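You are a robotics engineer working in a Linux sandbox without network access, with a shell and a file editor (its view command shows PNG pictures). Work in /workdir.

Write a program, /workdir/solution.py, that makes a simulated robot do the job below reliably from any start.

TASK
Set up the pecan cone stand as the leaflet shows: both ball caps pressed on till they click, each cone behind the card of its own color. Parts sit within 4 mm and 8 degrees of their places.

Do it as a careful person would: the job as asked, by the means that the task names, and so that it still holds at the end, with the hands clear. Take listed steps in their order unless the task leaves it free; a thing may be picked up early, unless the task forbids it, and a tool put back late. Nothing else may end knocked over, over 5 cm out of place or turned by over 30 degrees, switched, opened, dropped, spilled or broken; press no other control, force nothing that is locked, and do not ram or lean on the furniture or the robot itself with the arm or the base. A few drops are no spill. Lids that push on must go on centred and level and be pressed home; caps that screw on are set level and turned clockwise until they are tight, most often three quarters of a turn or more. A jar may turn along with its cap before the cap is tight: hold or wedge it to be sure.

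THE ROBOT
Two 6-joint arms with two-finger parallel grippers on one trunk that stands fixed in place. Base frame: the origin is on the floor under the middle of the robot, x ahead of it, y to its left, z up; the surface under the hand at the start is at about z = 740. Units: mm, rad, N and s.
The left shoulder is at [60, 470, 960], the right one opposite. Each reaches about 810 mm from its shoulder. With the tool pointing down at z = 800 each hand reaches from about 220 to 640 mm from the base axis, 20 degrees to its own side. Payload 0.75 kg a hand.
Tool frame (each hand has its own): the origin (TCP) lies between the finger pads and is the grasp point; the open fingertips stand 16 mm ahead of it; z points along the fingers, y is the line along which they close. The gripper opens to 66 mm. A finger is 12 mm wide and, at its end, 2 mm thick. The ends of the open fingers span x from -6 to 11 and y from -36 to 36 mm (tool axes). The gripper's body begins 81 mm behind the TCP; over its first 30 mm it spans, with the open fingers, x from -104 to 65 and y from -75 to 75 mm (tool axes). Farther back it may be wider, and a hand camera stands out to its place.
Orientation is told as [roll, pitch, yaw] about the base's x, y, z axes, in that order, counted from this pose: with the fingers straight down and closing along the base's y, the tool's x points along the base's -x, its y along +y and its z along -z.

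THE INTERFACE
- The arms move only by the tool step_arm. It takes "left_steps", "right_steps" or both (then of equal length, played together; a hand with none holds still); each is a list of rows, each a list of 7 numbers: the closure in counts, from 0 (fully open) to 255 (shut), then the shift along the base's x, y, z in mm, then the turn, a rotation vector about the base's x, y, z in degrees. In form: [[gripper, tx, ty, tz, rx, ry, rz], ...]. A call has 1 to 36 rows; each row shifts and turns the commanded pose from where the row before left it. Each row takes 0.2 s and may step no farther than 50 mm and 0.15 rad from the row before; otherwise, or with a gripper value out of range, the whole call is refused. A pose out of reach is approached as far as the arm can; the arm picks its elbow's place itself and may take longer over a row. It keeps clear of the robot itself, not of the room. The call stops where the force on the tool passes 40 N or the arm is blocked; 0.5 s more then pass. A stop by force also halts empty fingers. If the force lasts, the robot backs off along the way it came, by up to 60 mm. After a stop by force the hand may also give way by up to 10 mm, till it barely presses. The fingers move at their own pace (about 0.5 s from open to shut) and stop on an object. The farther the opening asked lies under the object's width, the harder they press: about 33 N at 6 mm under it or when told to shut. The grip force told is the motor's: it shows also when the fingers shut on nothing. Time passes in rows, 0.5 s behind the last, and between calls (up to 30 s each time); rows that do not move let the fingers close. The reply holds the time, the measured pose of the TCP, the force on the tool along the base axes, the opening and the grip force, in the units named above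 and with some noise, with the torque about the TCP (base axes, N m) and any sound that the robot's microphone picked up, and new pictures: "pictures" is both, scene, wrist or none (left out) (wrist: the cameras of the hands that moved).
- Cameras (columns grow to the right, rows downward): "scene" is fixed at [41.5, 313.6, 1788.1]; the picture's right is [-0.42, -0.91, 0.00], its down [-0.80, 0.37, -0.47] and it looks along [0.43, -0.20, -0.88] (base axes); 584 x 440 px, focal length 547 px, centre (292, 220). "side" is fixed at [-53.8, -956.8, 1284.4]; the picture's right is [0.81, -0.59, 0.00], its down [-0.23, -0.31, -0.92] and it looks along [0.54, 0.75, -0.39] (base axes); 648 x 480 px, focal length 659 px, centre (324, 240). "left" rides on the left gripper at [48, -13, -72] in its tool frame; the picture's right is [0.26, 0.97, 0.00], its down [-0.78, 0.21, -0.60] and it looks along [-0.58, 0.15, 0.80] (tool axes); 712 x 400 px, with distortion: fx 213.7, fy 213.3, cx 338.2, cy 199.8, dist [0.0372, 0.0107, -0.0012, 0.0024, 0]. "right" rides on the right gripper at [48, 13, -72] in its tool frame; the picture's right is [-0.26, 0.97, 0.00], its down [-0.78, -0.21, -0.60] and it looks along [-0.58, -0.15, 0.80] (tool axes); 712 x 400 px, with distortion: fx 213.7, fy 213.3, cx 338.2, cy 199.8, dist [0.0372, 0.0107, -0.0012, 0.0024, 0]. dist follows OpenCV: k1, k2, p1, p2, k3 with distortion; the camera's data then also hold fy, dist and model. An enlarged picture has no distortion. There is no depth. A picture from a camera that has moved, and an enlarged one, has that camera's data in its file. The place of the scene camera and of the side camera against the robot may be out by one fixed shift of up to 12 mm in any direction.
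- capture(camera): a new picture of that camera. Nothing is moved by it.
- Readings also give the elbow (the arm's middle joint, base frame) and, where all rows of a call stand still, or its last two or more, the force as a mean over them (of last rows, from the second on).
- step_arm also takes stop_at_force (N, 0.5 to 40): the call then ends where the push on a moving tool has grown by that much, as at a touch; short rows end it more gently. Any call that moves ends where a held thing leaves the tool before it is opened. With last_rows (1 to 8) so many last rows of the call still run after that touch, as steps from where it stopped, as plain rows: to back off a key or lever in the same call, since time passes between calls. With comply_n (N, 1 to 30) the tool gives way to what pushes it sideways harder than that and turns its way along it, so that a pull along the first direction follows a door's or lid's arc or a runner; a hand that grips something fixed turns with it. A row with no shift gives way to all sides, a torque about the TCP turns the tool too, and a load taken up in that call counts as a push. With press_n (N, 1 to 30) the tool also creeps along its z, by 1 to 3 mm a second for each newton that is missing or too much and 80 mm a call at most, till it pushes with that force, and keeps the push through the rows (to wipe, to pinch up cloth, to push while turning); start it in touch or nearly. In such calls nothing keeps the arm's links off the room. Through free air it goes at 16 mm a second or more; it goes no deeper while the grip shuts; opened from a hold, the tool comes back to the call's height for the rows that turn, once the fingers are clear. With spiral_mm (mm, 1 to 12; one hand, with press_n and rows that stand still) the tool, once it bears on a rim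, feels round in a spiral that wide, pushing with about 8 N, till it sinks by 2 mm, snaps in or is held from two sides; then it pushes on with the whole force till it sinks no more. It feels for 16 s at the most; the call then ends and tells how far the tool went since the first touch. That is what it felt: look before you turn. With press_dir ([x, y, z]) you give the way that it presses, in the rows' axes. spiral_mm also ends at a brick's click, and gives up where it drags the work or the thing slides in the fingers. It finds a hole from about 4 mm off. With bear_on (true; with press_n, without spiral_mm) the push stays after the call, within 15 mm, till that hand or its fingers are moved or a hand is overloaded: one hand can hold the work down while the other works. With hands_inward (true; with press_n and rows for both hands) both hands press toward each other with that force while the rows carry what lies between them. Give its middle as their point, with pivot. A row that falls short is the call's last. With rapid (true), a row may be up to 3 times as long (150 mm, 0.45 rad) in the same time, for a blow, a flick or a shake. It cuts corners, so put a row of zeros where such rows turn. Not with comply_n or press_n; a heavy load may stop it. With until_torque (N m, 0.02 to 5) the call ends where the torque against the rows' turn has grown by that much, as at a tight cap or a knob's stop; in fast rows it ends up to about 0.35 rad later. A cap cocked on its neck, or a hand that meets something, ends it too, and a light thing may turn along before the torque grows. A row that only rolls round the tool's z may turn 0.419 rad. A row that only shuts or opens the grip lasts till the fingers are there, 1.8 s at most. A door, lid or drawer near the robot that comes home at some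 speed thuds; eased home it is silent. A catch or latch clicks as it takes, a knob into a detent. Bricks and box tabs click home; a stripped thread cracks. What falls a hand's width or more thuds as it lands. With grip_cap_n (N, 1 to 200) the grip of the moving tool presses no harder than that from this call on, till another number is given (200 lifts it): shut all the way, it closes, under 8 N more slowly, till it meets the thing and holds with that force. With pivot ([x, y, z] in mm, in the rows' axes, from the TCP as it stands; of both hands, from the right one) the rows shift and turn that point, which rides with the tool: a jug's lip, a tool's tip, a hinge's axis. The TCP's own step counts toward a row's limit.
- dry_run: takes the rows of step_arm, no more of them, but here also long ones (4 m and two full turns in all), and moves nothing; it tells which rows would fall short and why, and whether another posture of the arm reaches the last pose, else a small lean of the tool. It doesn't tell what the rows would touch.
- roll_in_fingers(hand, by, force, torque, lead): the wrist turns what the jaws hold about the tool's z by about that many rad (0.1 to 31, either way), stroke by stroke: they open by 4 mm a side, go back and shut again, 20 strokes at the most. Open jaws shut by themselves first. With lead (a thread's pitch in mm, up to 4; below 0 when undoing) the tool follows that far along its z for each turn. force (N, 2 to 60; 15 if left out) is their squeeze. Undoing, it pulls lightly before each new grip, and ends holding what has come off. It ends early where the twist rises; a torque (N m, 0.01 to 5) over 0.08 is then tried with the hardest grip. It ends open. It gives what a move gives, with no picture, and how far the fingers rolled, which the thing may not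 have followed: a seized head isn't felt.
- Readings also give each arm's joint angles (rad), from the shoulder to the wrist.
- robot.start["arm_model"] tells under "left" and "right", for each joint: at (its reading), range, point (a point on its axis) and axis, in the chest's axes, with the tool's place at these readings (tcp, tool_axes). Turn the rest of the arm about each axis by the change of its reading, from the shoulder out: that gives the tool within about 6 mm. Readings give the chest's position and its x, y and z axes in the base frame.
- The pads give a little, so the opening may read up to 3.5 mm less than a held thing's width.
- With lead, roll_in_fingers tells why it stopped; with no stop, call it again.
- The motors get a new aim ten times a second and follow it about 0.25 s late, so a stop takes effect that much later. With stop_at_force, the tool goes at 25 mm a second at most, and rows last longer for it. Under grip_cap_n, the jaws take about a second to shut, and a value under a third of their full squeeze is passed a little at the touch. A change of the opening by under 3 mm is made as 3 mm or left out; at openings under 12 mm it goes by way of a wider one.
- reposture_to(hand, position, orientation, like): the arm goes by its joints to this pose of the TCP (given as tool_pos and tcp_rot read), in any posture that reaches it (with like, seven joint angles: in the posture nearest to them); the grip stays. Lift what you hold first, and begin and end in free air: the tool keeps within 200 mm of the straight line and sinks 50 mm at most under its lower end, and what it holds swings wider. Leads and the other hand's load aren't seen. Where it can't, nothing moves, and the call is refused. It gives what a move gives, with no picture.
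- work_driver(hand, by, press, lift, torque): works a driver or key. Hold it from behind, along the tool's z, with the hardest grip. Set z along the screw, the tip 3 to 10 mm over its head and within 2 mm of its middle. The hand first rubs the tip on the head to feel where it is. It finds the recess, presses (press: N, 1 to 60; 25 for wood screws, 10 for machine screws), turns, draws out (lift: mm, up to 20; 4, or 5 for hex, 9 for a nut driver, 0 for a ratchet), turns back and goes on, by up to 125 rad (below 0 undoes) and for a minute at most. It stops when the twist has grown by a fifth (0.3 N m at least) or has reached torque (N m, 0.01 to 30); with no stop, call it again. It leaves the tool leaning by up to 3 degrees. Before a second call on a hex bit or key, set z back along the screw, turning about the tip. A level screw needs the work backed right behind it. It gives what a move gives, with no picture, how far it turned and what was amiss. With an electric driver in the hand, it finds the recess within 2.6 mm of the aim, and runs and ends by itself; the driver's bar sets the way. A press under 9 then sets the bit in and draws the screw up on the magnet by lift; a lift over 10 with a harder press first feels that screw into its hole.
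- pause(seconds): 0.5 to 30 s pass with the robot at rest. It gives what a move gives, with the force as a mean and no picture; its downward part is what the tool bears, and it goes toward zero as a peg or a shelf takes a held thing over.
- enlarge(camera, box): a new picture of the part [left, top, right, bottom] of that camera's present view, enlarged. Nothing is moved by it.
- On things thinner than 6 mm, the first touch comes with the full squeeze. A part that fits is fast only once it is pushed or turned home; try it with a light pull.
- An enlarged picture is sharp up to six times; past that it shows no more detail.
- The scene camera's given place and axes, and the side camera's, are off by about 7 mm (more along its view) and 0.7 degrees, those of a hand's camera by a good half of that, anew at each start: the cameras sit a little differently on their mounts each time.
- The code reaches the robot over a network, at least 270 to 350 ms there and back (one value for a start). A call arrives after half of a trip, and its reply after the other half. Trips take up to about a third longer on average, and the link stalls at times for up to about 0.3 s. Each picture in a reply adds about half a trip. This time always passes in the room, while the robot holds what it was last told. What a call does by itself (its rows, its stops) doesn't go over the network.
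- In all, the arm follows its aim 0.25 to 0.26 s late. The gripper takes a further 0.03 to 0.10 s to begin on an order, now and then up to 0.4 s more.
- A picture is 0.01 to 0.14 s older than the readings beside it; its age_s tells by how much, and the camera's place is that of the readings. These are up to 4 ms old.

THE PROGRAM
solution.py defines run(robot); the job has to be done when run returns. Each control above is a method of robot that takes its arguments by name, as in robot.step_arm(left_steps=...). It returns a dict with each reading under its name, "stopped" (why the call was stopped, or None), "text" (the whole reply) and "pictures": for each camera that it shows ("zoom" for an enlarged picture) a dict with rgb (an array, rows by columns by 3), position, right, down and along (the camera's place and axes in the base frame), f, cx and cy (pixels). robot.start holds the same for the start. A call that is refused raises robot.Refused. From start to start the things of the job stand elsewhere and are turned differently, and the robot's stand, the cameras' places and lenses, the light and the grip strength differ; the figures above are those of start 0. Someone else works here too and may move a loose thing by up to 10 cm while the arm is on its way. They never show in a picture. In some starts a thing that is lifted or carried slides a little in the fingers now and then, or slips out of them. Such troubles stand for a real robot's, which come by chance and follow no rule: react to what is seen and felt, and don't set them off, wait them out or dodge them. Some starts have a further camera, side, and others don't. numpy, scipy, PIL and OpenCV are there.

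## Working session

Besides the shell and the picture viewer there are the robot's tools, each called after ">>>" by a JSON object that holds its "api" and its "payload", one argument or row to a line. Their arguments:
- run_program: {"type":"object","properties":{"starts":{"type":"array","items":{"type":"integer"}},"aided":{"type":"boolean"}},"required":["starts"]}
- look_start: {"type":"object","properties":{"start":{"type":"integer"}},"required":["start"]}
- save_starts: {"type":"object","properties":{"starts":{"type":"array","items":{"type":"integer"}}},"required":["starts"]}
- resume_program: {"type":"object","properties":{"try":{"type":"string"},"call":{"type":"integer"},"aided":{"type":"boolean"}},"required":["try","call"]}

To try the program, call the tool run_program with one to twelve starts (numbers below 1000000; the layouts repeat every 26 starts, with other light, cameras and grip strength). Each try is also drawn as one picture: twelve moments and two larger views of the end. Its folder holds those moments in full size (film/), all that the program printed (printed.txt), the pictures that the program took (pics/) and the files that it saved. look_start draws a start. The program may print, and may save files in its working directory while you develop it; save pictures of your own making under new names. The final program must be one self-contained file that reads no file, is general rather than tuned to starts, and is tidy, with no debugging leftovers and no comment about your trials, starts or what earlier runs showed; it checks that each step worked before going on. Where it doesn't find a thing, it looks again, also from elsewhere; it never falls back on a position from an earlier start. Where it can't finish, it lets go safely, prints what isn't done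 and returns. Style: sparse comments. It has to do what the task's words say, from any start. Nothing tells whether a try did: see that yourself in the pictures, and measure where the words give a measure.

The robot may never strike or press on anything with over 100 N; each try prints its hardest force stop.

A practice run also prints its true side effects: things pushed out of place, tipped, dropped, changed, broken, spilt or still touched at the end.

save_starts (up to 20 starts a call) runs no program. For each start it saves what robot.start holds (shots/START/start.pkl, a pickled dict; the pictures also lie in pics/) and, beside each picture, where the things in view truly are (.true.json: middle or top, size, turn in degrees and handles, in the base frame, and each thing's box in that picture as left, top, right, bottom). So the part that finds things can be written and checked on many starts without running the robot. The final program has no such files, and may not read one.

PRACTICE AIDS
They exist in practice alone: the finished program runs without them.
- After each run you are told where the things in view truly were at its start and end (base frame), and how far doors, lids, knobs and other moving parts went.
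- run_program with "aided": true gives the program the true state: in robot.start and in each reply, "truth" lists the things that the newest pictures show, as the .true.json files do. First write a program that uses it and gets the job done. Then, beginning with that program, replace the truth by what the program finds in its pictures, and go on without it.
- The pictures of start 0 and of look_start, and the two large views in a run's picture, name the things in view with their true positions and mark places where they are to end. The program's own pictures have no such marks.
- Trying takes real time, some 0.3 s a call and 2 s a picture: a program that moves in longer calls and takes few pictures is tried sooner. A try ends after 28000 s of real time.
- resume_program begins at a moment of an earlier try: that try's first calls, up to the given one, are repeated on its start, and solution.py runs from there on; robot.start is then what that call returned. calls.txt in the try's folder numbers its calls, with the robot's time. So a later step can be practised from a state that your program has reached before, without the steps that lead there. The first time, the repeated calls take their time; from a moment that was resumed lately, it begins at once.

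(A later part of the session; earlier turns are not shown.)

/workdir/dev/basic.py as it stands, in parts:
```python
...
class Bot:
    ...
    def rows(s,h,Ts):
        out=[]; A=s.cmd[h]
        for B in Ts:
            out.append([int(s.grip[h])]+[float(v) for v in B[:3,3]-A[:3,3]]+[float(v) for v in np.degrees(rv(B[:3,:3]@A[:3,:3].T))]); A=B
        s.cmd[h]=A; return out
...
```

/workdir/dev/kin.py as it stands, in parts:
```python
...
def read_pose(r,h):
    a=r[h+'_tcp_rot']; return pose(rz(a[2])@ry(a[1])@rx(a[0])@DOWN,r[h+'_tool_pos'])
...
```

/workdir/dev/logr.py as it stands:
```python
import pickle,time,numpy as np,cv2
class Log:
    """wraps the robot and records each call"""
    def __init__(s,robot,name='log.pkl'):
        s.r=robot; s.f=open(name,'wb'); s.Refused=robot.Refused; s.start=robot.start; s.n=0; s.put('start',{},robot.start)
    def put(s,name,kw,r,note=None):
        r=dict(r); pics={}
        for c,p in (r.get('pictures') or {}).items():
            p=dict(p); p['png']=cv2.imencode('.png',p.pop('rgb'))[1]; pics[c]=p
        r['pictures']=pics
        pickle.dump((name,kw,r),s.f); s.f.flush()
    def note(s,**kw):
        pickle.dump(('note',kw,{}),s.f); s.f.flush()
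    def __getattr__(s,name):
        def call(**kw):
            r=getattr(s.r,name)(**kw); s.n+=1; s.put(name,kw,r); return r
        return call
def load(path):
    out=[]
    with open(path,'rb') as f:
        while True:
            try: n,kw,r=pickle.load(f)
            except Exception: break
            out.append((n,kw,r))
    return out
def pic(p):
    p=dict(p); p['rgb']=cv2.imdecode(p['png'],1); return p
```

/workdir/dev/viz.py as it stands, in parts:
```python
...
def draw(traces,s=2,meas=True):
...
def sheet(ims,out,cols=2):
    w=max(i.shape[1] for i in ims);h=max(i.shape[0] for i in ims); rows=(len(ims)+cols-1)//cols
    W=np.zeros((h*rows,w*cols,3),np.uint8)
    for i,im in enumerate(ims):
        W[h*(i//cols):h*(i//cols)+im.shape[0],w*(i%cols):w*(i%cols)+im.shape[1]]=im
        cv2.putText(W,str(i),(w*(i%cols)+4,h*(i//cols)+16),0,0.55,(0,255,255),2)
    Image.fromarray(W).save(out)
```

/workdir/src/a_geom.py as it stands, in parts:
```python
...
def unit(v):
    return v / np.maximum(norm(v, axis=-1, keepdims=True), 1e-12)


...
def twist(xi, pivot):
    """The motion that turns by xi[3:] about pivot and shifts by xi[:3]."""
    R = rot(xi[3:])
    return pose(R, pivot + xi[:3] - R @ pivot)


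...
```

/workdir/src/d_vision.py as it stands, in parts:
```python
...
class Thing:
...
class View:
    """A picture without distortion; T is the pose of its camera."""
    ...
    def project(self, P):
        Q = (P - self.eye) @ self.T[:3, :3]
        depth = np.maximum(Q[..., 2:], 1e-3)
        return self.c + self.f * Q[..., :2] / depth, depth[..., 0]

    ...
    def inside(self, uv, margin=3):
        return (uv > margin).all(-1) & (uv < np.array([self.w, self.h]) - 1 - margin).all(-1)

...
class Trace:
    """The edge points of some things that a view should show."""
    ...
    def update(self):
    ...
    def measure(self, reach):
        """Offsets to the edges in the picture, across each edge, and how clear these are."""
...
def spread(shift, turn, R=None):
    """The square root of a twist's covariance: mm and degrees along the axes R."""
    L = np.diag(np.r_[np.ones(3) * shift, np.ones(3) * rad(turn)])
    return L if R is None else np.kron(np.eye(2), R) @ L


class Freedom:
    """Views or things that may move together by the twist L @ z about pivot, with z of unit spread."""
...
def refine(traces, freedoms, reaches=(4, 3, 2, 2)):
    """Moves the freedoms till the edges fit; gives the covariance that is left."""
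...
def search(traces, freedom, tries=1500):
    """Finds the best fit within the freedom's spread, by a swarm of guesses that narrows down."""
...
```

```bash
cd /workdir; python3 - <<'E'
import sys; sys.path.insert(0,'/workdir/dev')
from logr import *; from kin import *
np.set_printoptions(precision=1,suppress=True,linewidth=200)
L=load('/workdir/runs/008_start0/log.pkl'); q0=None
C=None
for n,kw,r in L[50:]:
    if n=='note': C=kw['cmd']['right']; 
    if n=='step_arm':
        T=read_pose(r,'right'); q=ik('right',T)*1000
        if q0 is not None: print(len(kw['right_steps']),np.array(kw['right_steps'])[:,1:].sum(0),q-q0,T[:3,3],np.array(r['right_tcp_rot'])*1000)
        q0=q;T0=T
E
```

```text
Traceback (most recent call last):
  File "<stdin>", line 7, in <module>
KeyError: 'cmd'
```

```bash
cd /workdir; python3 - <<'E'
import sys; sys.path.insert(0,'/workdir/dev')
from logr import *; from kin import *
np.set_printoptions(precision=1,suppress=True,linewidth=200)
L=load('/workdir/runs/008_start0/log.pkl'); q0=None
for n,kw,r in L[75:]:
    if n=='step_arm':
        T=read_pose(r,'right'); q=ik('right',T)*1000
        if q0 is not None: print(len(kw['right_steps']),np.array(kw['right_steps'],float)[:,1:4].sum(0),q-q0,T[:3,3],(np.array(r['right_tcp_rot'])*1000).astype(int))
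        q0=q;T0=T
E
```

```text
1 [  0. -10.   0.] [-20.7   0.5  -0.6   1.7   0.1 -18.4] [ 557.2 -470.9  888.4] [   4 -140   -3]
1 [ 0. 10.  0.] [20.3  0.5 -1.9 -1.6  1.3 17.9] [ 557.4 -461.1  888.7] [   5 -140    0]
1 [  0. -10.   0.] [-17.5   0.4   0.1   0.   -0.4 -14.4] [ 557.5 -469.8  888.5] [   3 -140   -3]
1 [ 0. 10.  0.] [17.9  0.6 -1.8 -0.1  2.1 14.8] [ 557.5 -460.9  888.7] [   5 -139    0]
1 [  0. -10.   0.] [-19.2   0.7  -0.4   1.4  -0.2 -16.8] [ 557.7 -470.2  888.5] [   4 -139   -3]
1 [ 0. 10.  0.] [19.4 -0.   1.1 -1.5 -1.2 17. ] [ 557.5 -460.8  888.2] [   5 -139    0]
1 [  0. -10.   0.] [-19.1   0.3  -0.8   1.3   0.6 -15.6] [ 557.7 -470.1  888.3] [   4 -139   -4]
1 [ 0. 10.  0.] [18.5 -0.7  1.3 -1.2 -1.6 14.9] [ 557.6 -461.1  888.3] [   5 -140    0]
1 [  0. -10.   0.] [-19.2  -0.8   0.6   1.5   0.2 -16.8] [ 557.5 -470.4  888.5] [   4 -140   -3]
1 [ 0. 10.  0.] [20.1 -0.5  1.5 -1.6 -1.1 17.7] [ 557.2 -460.7  888.3] [   5 -140    0]
1 [  0. -10.   0.] [-19.4   0.3   1.    1.3  -1.2 -15.9] [ 557.2 -470.1  887.9] [   4 -140   -4]
10 [ 0. 10.  0.] [16.3 -0.4 -0.   0.   0.4 14.1] [ 557.1 -462.   888.1] [   6 -140   -2]
10 [  0. -10.   0.] [-16.8   1.1  -1.9   0.4   0.9 -16.9] [ 557.5 -470.3  888.1] [   4 -140   -2]
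10 [ 0. 10.  0.] [15.9 -0.4  0.  -0.6  0.3 18. ] [ 557.4 -462.5  888.3] [   6 -140   -4]
10 [  0. -10.   0.] [-15.   -1.    1.    0.4  -1.  -17.1] [ 557.4 -469.9  888.5] [   4 -141   -2]
10 [ 0. 10.  0.] [15.5  1.9 -2.7 -0.2  1.6 15.5] [ 557.7 -462.2  888.3] [   6 -140   -2]
10 [  0. -10.   0.] [-15.3  -1.5   2.2   0.2  -0.6 -15.3] [ 557.3 -469.8  888.4] [   4 -140   -2]
10 [ 0. 10.  0.] [14.7  1.4 -2.4 -0.1  0.9 14.6] [ 557.7 -462.5  888.4] [   6 -140   -2]
10 [  0. -10.   0.] [-15.5  -0.9   1.1   0.2  -0.2 -15.5] [ 557.5 -470.2  888.5] [   4 -140   -2]
10 [ 0. 10.  0.] [17.5  0.8 -1.4 -0.5  0.5 17.5] [ 557.7 -461.6  888.5] [   6 -140   -2]
10 [  0. -10.   0.] [-17.   -0.4   1.    0.4  -0.5 -17.1] [ 557.6 -470.   888.4] [   4 -140   -2]
10 [ 0. 10.  0.] [15.7  0.7 -1.5 -0.2  0.7 15.7] [ 557.8 -462.2  888.5] [   6 -140   -2]
10 [  0. -10.   0.] [-16.   -0.8   1.3   0.3  -0.5 -15.9] [ 557.6 -470.1  888.5] [   4 -140   -2]
1 [ 0.   0.  -1.5] [0. 0. 0. 0. 0. 0.] [ 557.6 -470.1  888.5] [   4 -140   -2]
1 [ 0.   0.  -1.5] [ 0.2 -0.2  0.6 -1.2 -3.4  0.8] [ 558.1 -470.2  888.5] [   3 -143   -2]
1 [ 0.   0.  -1.5] [-0.6  1.2 -1.5  1.3 -4.7 -1.3] [ 559.4 -470.3  888.5] [   4 -148   -2]
1 [ 0.   0.  -1.5] [ 0.4  0.   4.4 -0.1 -8.4  0.4] [ 559.7 -470.1  887.4] [   4 -152   -2]
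1 [ 0.   0.  -1.5] [-0.4  2.   1.3  0.1 -3.3 -0.5] [ 559.8 -470.3  886.1] [   4 -152   -2]
1 [ 0.   0.  -1.5] [ 0.   0.8  0.   0.  -0.9 -0. ] [ 559.9 -470.3  885.7] [   4 -152   -2]
1 [ 0.   0.  -1.5] [ 0.2  1.1  4.6  1.2 -7.6 -0.4] [ 559.9 -470.   884. ] [   5 -154   -2]
1 [ 0.   0.  -1.5] [ 0.6  2.1  2.1 -0.1 -6.2  0.7] [ 560.3 -469.7  882.5] [   5 -156   -2]
1 [ 0.   0.  -1.5] [-0.6  0.7  4.1  0.1 -2.7 -0.7] [ 559.5 -470.   881. ] [   5 -154   -2]
1 [ 0.   0.  -1.5] [ 0.   1.3  2.1  0.  -5.3 -0. ] [ 559.8 -470.   879.9] [   5 -156   -2]
1 [ 0.   0.  -1.5] [ 0.2  2.   2.  -0.  -4.   0.2] [ 559.8 -469.9  878.4] [   5 -156   -2]
1 [ 0.   0.  -1.5] [-0.6  3.3 -1.8  2.5 -0.5 -2. ] [ 560.2 -469.8  877.3] [   7 -155   -2]
1 [ 0.   0.  -1.5] [-0.4  1.   7.4  0.1 -8.4 -0.6] [ 559.4 -470.   874.8] [   7 -155   -2]
1 [ 0.   0.  -1.5] [-0.2  2.6 -0.1  0.1 -2.5 -0.3] [ 559.7 -470.1  873.6] [   7 -155   -2]
1 [ 0.   0.  -1.5] [ 0.2  1.9  2.5 -0.  -4.5  0.2] [ 559.6 -470.   872. ] [   7 -155   -2]
1 [ 0.   0.  -1.5] [ 0.   2.9  0.1  0.  -2.  -0. ] [ 559.7 -470.   870.6] [   7 -154   -2]
1 [ 0.  0. 20.] [ 0.6 -3.7 -4.2 -0.3 42.8  1.1] [ 552.9 -469.7  872.5] [   7 -119   -2]
1 [  0.   0. -20.] [ -0.6   2.1   4.5   0.3 -40.6  -1.1] [ 559.3 -470.   871.2] [   7 -153   -2]
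1 [ 0.  0. 20.] [ 0.1 -0.7 -9.7 -0.1 41.3 -0.5] [ 554.3 -469.9  873.3] [   7 -122   -1]
1 [  0.   0. -20.] [ -1.1   0.7  10.5   0.5 -43.1  -1.6] [ 559.4 -470.4  871. ] [   7 -154   -1]
1 [ 0.  0. 20.] [  1.1  -0.7 -11.2  -0.6  43.9   2.8] [ 554.4 -469.9  873.5] [   7 -122   -2]
1 [  0.   0. -20.] [ -0.2   0.9  13.    0.3 -45.9  -0.7] [ 559.2 -470.   870.4] [   7 -154   -2]
1 [ 0.  0. 20.] [  0.2   0.2 -13.6  -0.3  47.4   0.7] [ 554.2 -469.9  873.1] [   7 -120   -2]
1 [  0.   0. -20.] [ -0.4   0.7  12.1   0.4 -46.8  -0.9] [ 559.5 -470.1  870.4] [   7 -154   -2]
1 [ 0.  0. 20.] [  0.2  -0.1 -11.5  -0.3  44.7   0.7] [ 554.4 -470.   872.7] [   7 -121   -2]
1 [  0.   0. -20.] [  0.   -0.3  12.8   0.3 -43.5  -0.4] [ 558.9 -470.   870.2] [   7 -152   -2]
1 [ 0.  0. 20.] [ 0.6 -0.9 -9.  -0.3 42.9  1.1] [ 553.4 -469.7  872.2] [   7 -119   -2]
1 [  0.   0. -20.] [ -0.8   0.4  12.6   0.2 -44.   -0.2] [ 558.  -470.1  869.4] [   7 -150   -3]
1 [0.  0.5 0. ] [-0.  -0.7  2.5  0.  -3.8 -0. ] [ 558.  -470.1  869.1] [   7 -152   -3]
1 [0.  0.5 0. ] [ 0.2  1.3 -2.  -0.1  2.8  0.3] [ 558. -470.  869.] [   7 -150   -3]
1 [0.  0.5 0. ] [ 0.2 -0.2  0.6 -0.  -0.5  0.2] [ 557.9 -469.9  868.9] [   7 -150   -3]
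1 [0.  0.5 0. ] [-0.  -0.   0.8  0.  -0.7 -0. ] [ 557.8 -469.9  868.7] [   7 -150   -3]
1 [0.  0.5 0. ] [ 0.4  0.3  0.2 -0.1 -0.5  0.5] [ 557.8 -469.7  868.5] [   7 -150   -3]
1 [0.  0.5 0. ] [-0.4  0.1  0.9  0.1 -1.  -0.5] [ 557.7 -469.9  868.2] [   7 -150   -3]
1 [0.  0.5 0. ] [ 0.2  0.5  1.2 -0.  -0.7  0.2] [ 557.4 -469.8  867.6] [   7 -149   -3]
1 [0.  0.5 0. ] [ 3.  -0.1 -0.1 -0.5  0.2  3.3] [ 557.4 -468.4  867.7] [   7 -149   -3]
1 [0.  0.5 0. ] [ 0.4  0.1  0.1 -0.1 -0.3  0.5] [ 557.4 -468.2  867.6] [   7 -149   -3]
1 [0.  0.5 0. ] [ 1.7  1.2 -0.6 -0.3 -0.6  1.9] [ 557.6 -467.4  867.2] [   7 -149   -3]
1 [ 0.  -0.5  0. ] [0. 0. 0. 0. 0. 0.] [ 557.6 -467.4  867.2] [   7 -149   -3]
1 [ 0.  -0.5  0. ] [ 0.1  1.6 -2.6 -0.2  3.   1.2] [ 557.7 -467.4  867.1] [   7 -147   -4]
1 [ 0.  -0.5  0. ] [ 0.  -1.   2.3 -0.  -3.3 -0. ] [ 557.7 -467.4  867. ] [   7 -149   -4]
1 [ 0.  -0.5  0. ] [-0.   1.  -1.5  0.   2.5  0. ] [ 557.6 -467.4  866.9] [   7 -147   -4]
1 [ 0.  -0.5  0. ] [ 0.   0.1  0.1  0.  -0.3 -0. ] [ 557.6 -467.4  866.8] [   7 -147   -4]
1 [ 0.  -0.5  0. ] [-1.   0.2  0.1  0.5 -0.2 -3.2] [ 557.6 -467.8  866.7] [   7 -147   -2]
1 [ 0.  -0.5  0. ] [-0.6 -0.8  0.9  0.1 -0.2 -0.7] [ 557.4 -468.1  866.8] [   7 -147   -2]
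1 [ 0.  -0.5  0. ] [-1.1  0.1  0.1  0.2 -0.3 -1.2] [ 557.4 -468.6  866.7] [   7 -147   -2]
1 [ 0.  -0.5  0. ] [ 0.  -0.2  0.6  0.  -0.5 -0. ] [ 557.3 -468.6  866.6] [   7 -147   -2]
1 [ 0.  -0.5  0. ] [-2.1  0.3 -0.5  0.4  0.2 -2.3] [ 557.4 -469.6  866.6] [   7 -147   -2]
1 [0. 0. 0.] [ -4.5   0.9  -0.8   7.4   0.5 -59. ] [ 557.5 -470.6  866.4] [   5 -147   49]
1 [0. 0. 0.] [-0.1 -0.1  1.3 -3.3 -1.6 47.2] [ 557.4 -471.2  866.1] [   9 -147    3]
1 [0. 0. 0.] [ -0.1   0.6  -1.    5.7   1.  -48.8] [ 557.5 -470.3  866.1] [   7 -147   49]
1 [0. 0. 0.] [-0.5 -0.1  0.6 -5.3 -1.  46. ] [ 557.5 -471.4  866. ] [   9 -147    5]
1 [0. 0. 0.] [ -0.2  -0.4   1.1   7.9  -1.1 -48.2] [ 557.4 -470.2  865.9] [   9 -148   49]
1 [0. 0. 0.] [ 0.1  0.8 -0.7 -6.8  0.2 55.3] [ 557.5 -471.3  865.7] [  11 -147   -3]
1 [0. 0. 0.] [  0.2   0.6  -1.2   6.6   2.3 -54.9] [ 557.4 -470.1  865.7] [   9 -146   49]
1 [0. 0. 0.] [-0.6 -1.4  2.2 -7.9 -2.5 56.3] [ 557.3 -471.7  865.8] [  10 -147   -4]
```

```bash
cd /workdir; cat > /tmp/fing.py <<'E'
import sys,glob,pickle; sys.path.insert(0,'dev')
for f in ('a_geom','b_shape','d_vision'): exec(open(f'src/{f}.py').read())
from logr import load,pic; import kin; from viz import *
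from scipy.optimize import least_squares
np.set_printoptions(precision=2,suppress=True,linewidth=200)
# collect views in the read tool frame
G=[]
for d in sorted(glob.glob('runs/009_*'))+['runs/007_start0']:
    L=load(d+'/log.pkl'); grp={'left':[],'right':[]}
    for n,kw,r in L[:40]:
        if 'right_tool_pos' in r: last=r
        if n=='enlarge' and kw['camera'] in grp and kw['box'] in ([60,60,652,392],[0,0,712,400]):
            h=kw['camera']; v=View(pic(r['pictures']['zoom'])); v.T=inv(kin.read_pose(last,h))@v.T; v.wd=last[h+'_gripper_width']
            if v.wd>5: grp[h].append(v)
    for h in grp:
        for v in grp[h]: v.T=grp[h][0].T.copy(); v.told=v.T.copy()
        G.append((d,h,grp[h]))
# lines in finger frame (tip at z=16), with the side that is finger
P0=np.array([ [-0.4,0,15.0, -20,5.5,-40], [8.5,2,16, 18,20,-36], [8.5,0,16, -0.4,0,15], [23.5,11,-51, 23.5,22,-51], [22.8,27,-54, 20,27,-58]],float)
INTO=[X,-X,-Z,-X,-Y]
def samples(P,w):
    out=[]
    for s in (1,-1):
        for i,l in enumerate(P):
            n=[14,12,4,6,3][i]; t=np.linspace(.08,.92,n)[:,None]; m=np.array([1,s,1.])
            a,b=(l[:3]+[0,w/2,0])*m,(l[3:]+[0,w/2,0])*m
            out.append(np.c_[a+t*(b-a),np.tile(unit(b-a),(n,1)),np.tile(-INTO[i]*m,(n,1)),np.ones(n),np.zeros(n),np.full(n,i)])
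    return np.vstack(out)
def trace(v,P):
    t=Trace.__new__(Trace); t.view=v; t.things=[Thing('f',None,np.eye(4))]; t.rows=samples(P,v.wd); t.signed=t.rows[:,9]>0; t.owner=np.zeros(len(t.rows),int); t.update(); return t
P=P0.copy(); xs=np.zeros((len(G),6))
def setv(g,x):
    for v in g[2]: v.T=twist(x,v.told[:3,3])@v.told
for k,g in enumerate(G):
    T=[trace(v,P) for v in g[2]]; f=Freedom(g[2],spread(4,0.5),g[2][0].eye); search(T,f); refine(T,[f],(8,6,4,3)); xs[k]=f.L@f.z
for it,reach in enumerate((8,6,4,3,2)):
    M=[]
    for k,g in enumerate(G):
        setv(g,xs[k])
        for v in g[2]:
            t=trace(v,P); o,c=t.measure(reach); c=c*v.inside(t.uv); M.append((k,v,t.uv+o[:,None]*t.across,t.across,c))
    def res(x):
        Pn=x[:P.size].reshape(P.shape); X_=x[P.size:].reshape(-1,6); r=[(Pn-P0).ravel()/10,(X_/[4,4,4,.008,.008,.008]).ravel(),X_.mean(0)/[.1,.1,.1,.0002,.0002,.0002]]
        for k,g in enumerate(G): setv(g,X_[k])
        for k,v,uv,n,c in M:
            r.append(((v.project(samples(Pn,v.wd)[:,:3])[0]-uv)*n).sum(1)*c*2)
        return np.concatenate(r)
    s=least_squares(res,np.r_[P.ravel(),xs.ravel()],loss='cauchy',f_scale=reach/2,max_nfev=6); P=s.x[:P.size].reshape(P.shape); xs=s.x[P.size:].reshape(-1,6); r=res(s.x); print(reach,np.median(abs(r))/2,flush=True)
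print(P)
for g,x in zip(G,xs): print(g[0][-2:],g[1],x[:3],deg(x[3:]),g[2][0].told[:3,3],g[2][0].eye)
sheet([draw([trace(v,P)],1) for g in G[:3] for v in g[2]],'/tmp/a.png',2)
E
time python3 /tmp/fing.py
```

```text
8 0.3954276753688552
6 0.3207069924447845
4 0.3076543062925359
3 0.2943887338042241
2 0.2749823778867861
[[ -0.1   -0.34  14.85 -20.51   5.23 -39.85]
 [  8.07   0.27  15.26  17.5   22.88 -34.98]
 [  8.78   0.58  13.89   0.12  -0.28  11.25]
 [ 25.15  11.01 -52.51  24.86  22.02 -51.75]
 [ 22.61  26.89 -53.86  19.96  26.8  -57.96]]
27 left [  2.96  -3.89 -11.12] [0.2  0.67 0.65] [ 47.31 -13.38 -70.98] [ 50.28 -17.27 -82.1 ]
27 right [-4.05 -0.03 -4.84] [-0.07 -0.03  0.17] [ 48.67  12.27 -72.76] [ 44.62  12.24 -77.6 ]
29 left [-0.74  3.1  -9.47] [-0.22  0.13  0.23] [ 47.15 -13.12 -70.86] [ 46.41 -10.02 -80.33]
29 right [-4.13  1.54 -5.99] [-0.    0.68  0.07] [ 48.25  12.39 -72.73] [ 44.12  13.94 -78.71]
30 left [ 2.5  -4.79 -8.61] [-0.43  0.37 -0.54] [ 48.78 -12.31 -70.83] [ 51.28 -17.1  -79.43]
30 right [ 6.5  -0.83 -7.56] [ 0.06 -0.12  0.36] [ 48.25  13.19 -72.73] [ 54.75  12.36 -80.29]
33 left [-3.92  1.29  1.13] [0.71 0.78 0.01] [ 48.13 -12.47 -71.37] [ 44.2  -11.18 -70.23]
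33 right [-3.31  2.47 -4.45] [ 0.4  -0.2  -0.19] [ 47.99  12.7  -72.87] [ 44.69  15.17 -77.32]
36 left [-2.29 -3.63 -2.86] [-0.   -0.04 -0.44] [ 48.49 -12.11 -71.53] [ 46.2  -15.75 -74.38]
36 right [-5.12 -2.17 -3.47] [-0.09  0.2   0.35] [ 48.31  13.4  -72.55] [ 43.19  11.23 -76.03]
38 left [-2.87  6.26 -4.24] [ 0.24  0.65 -0.48] [ 47.98 -12.08 -71.34] [ 45.11  -5.82 -75.57]
38 right [ 2.88  1.91 -6.79] [-0.5   0.68  0.31] [ 47.74  12.64 -72.93] [ 50.62  14.55 -79.73]
t0 left [-3.2  -1.17 -8.04] [ 0.01  1.32 -0.44] [ 48.12 -11.69 -71.47] [ 44.92 -12.86 -79.51]
t0 right [  2.71   0.07 -14.98] [-0.3   1.04 -0.24] [ 47.8   12.81 -72.2 ] [ 50.51  12.88 -87.18]
real	0m22.235s
user	0m21.993s
sys	0m1.215s
```

View /tmp/a.png

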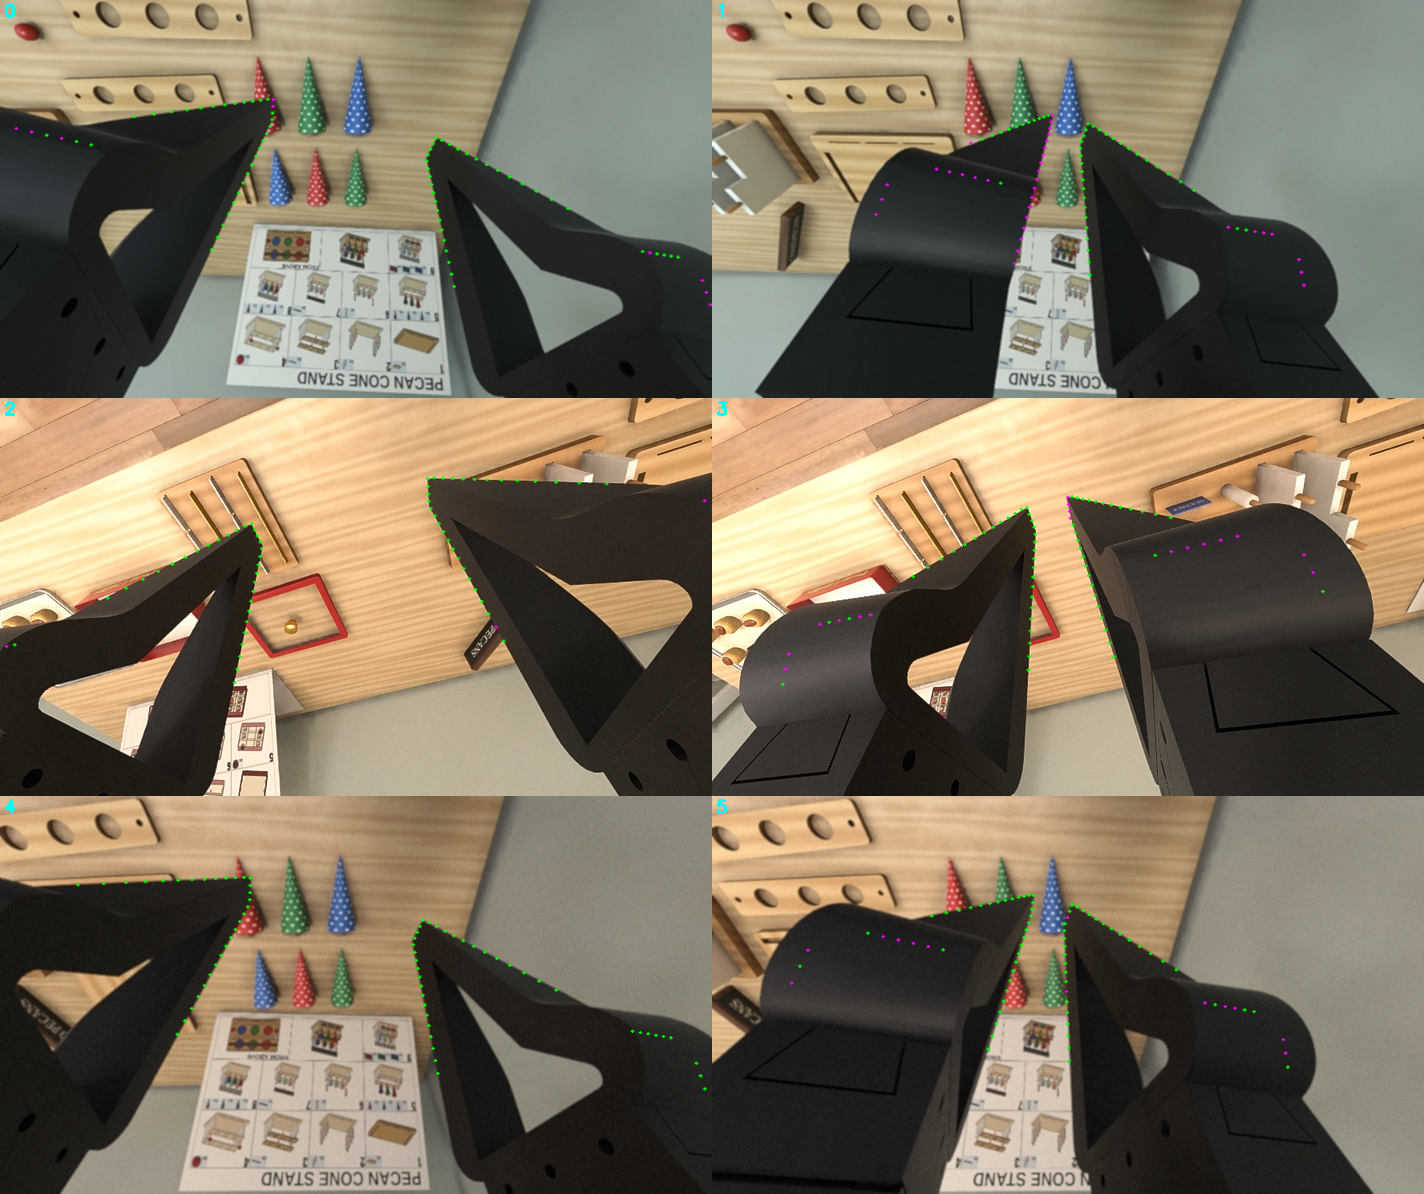

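```bash
cd /workdir; python3 - <<'E'
s=open('/tmp/fing.py').read()
a=s.index('P0=np.array'); b=s.index('def trace')
s=s[:a]+'''P0=np.array([ [-0.4,0,15.0, -20,5.5,-40], [8.5,2,16, 18,20,-36], [8.5,0,16, -0.4,0,15], [16.5,-50.5,7.5, 27,0,0]],float)
INTO=[X,-X,-Z]
def samples(P,w,eye):
    out=[]
    for s in (1,-1):
        m=np.array([1,s,1.]); sh=np.array([0,w/2,0])
        for i,l in enumerate(P[:3]):
            n=[14,10,3][i]; t=np.linspace([.06,.06,.25][i],[.95,.8,.75][i],n)[:,None]
            a,b=(l[:3]+sh)*m,(l[3:]+sh)*m
            sg=0 if (i==0 and s*eye[1]>w/2-3) else 1
            out.append(np.c_[a+t*(b-a),np.tile(unit(b-a),(n,1)),np.tile(-INTO[i]*m,(n,1)),np.ones(n),np.zeros(n),np.full(n,sg)])
        cx,cz,r,y1=P[3,:4]; d=np.array([eye[0]-cx,eye[2]-cz]); a=np.arctan2(d[1],d[0])+np.arccos(r/norm(d))
        for y in np.linspace(20,26,4): out.append(np.r_[(np.array([cx+r*np.cos(a),y,cz+r*np.sin(a)])+sh)*m,Y,np.cos(a),0,np.sin(a),1,0,1][None])
        for b in np.linspace(a-.3,-1.2,8): out.append(np.r_[(np.array([cx+r*np.cos(b),y1,cz+r*np.sin(b)])+sh)*m,-np.sin(b),0,np.cos(b),np.cos(b)*.5,s,np.sin(b)*.5,1,0,1][None])
    return np.vstack(out)
'''+s[b:]
s=s.replace('samples(P,v.wd)','samples(P,v.wd,v.eye)').replace('samples(Pn,v.wd)','samples(Pn,v.wd,v.eye)').replace('c=c*v.inside(t.uv)','c=(c>.99)*v.inside(t.uv)*t.rows[:,11]').replace('(8,6,4,3,2)','(12,10,8,6,4,3,2)').replace(',X_.mean(0)/[.1,.1,.1,.0002,.0002,.0002]',',(Pn[2,[0,2]]-[8.5,16])*100,X_.mean(0)[3:]/.0005')
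open('/tmp/fing.py','w').write(s)
E
time python3 /tmp/fing.py
```

```text
12 0.26364243723316305
10 0.2852355837821899
8 0.2574842572212233
6 0.23450427301153542
4 0.20597322285174163
3 0.18442784249782612
2 0.15710182487964394
[[ -0.02   0.09  14.87 -20.18   5.12 -39.97]
 [  8.33   1.57  15.82  18.18  21.36 -35.49]
 [  8.5    0.82  15.99  -0.31   0.35  14.21]
 [ 17.01 -52.12   8.37  26.73  -0.     0.  ]]
27 left [  2.67  -3.5  -11.7 ] [0.45 1.28 0.78] [ 47.31 -13.38 -70.98] [ 49.98 -16.88 -82.68]
27 right [-4.59 -0.33 -6.98] [-0.27  1.17  0.02] [ 48.67  12.27 -72.76] [ 44.08  11.93 -79.74]
29 left [ -1.02   2.79 -10.47] [-0.29  0.93  0.16] [ 47.15 -13.12 -70.86] [ 46.12 -10.34 -81.33]
29 right [-4.36  1.23 -6.54] [-0.67  1.37  0.35] [ 48.25  12.39 -72.73] [ 43.89  13.63 -79.27]
30 left [  1.75  -3.96 -10.28] [ 0.1   1.64 -0.27] [ 48.78 -12.31 -70.83] [ 50.53 -16.27 -81.1 ]
30 right [  5.14  -1.03 -10.04] [-0.06  2.59  0.13] [ 48.25  13.19 -72.73] [ 53.39  12.16 -82.77]
33 left [-4.33  1.04  0.85] [0.33 2.02 0.22] [ 48.13 -12.47 -71.37] [ 43.8  -11.44 -70.52]
33 right [-3.99  2.43 -5.48] [ 0.22  0.83 -0.03] [ 47.99  12.7  -72.87] [ 44.01  15.14 -78.35]
36 left [-2.7  -3.29 -3.72] [-0.04  1.46  0.08] [ 48.49 -12.11 -71.53] [ 45.78 -15.4  -75.24]
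36 right [-5.44 -3.79 -4.49] [-0.95  1.14 -0.25] [ 48.31  13.4  -72.55] [ 42.87   9.61 -77.04]
38 left [-3.03  5.64 -4.47] [-0.09  1.17 -0.67] [ 47.98 -12.08 -71.34] [ 44.95  -6.44 -75.8 ]
38 right [ 2.18  1.96 -7.4 ] [-0.28  1.92  0.06] [ 47.74  12.64 -72.93] [ 49.92  14.6  -80.33]
t0 left [-3.49 -0.87 -8.11] [ 0.31  1.85 -0.53] [ 48.12 -11.69 -71.47] [ 44.63 -12.56 -79.58]
t0 right [  1.88   1.4  -14.02] [0.3  1.67 0.65] [ 47.8   12.81 -72.2 ] [ 49.68  14.21 -86.22]/tmp/fing.py:30: RuntimeWarning: invalid value encountered in arccos
  cx,cz,r,y1=P[3,:4]; d=np.array([eye[0]-cx,eye[2]-cz]); a=np.arctan2(d[1],d[0])+np.arccos(r/norm(d))

real	0m27.923s
user	0m28.136s
sys	0m1.071s
```

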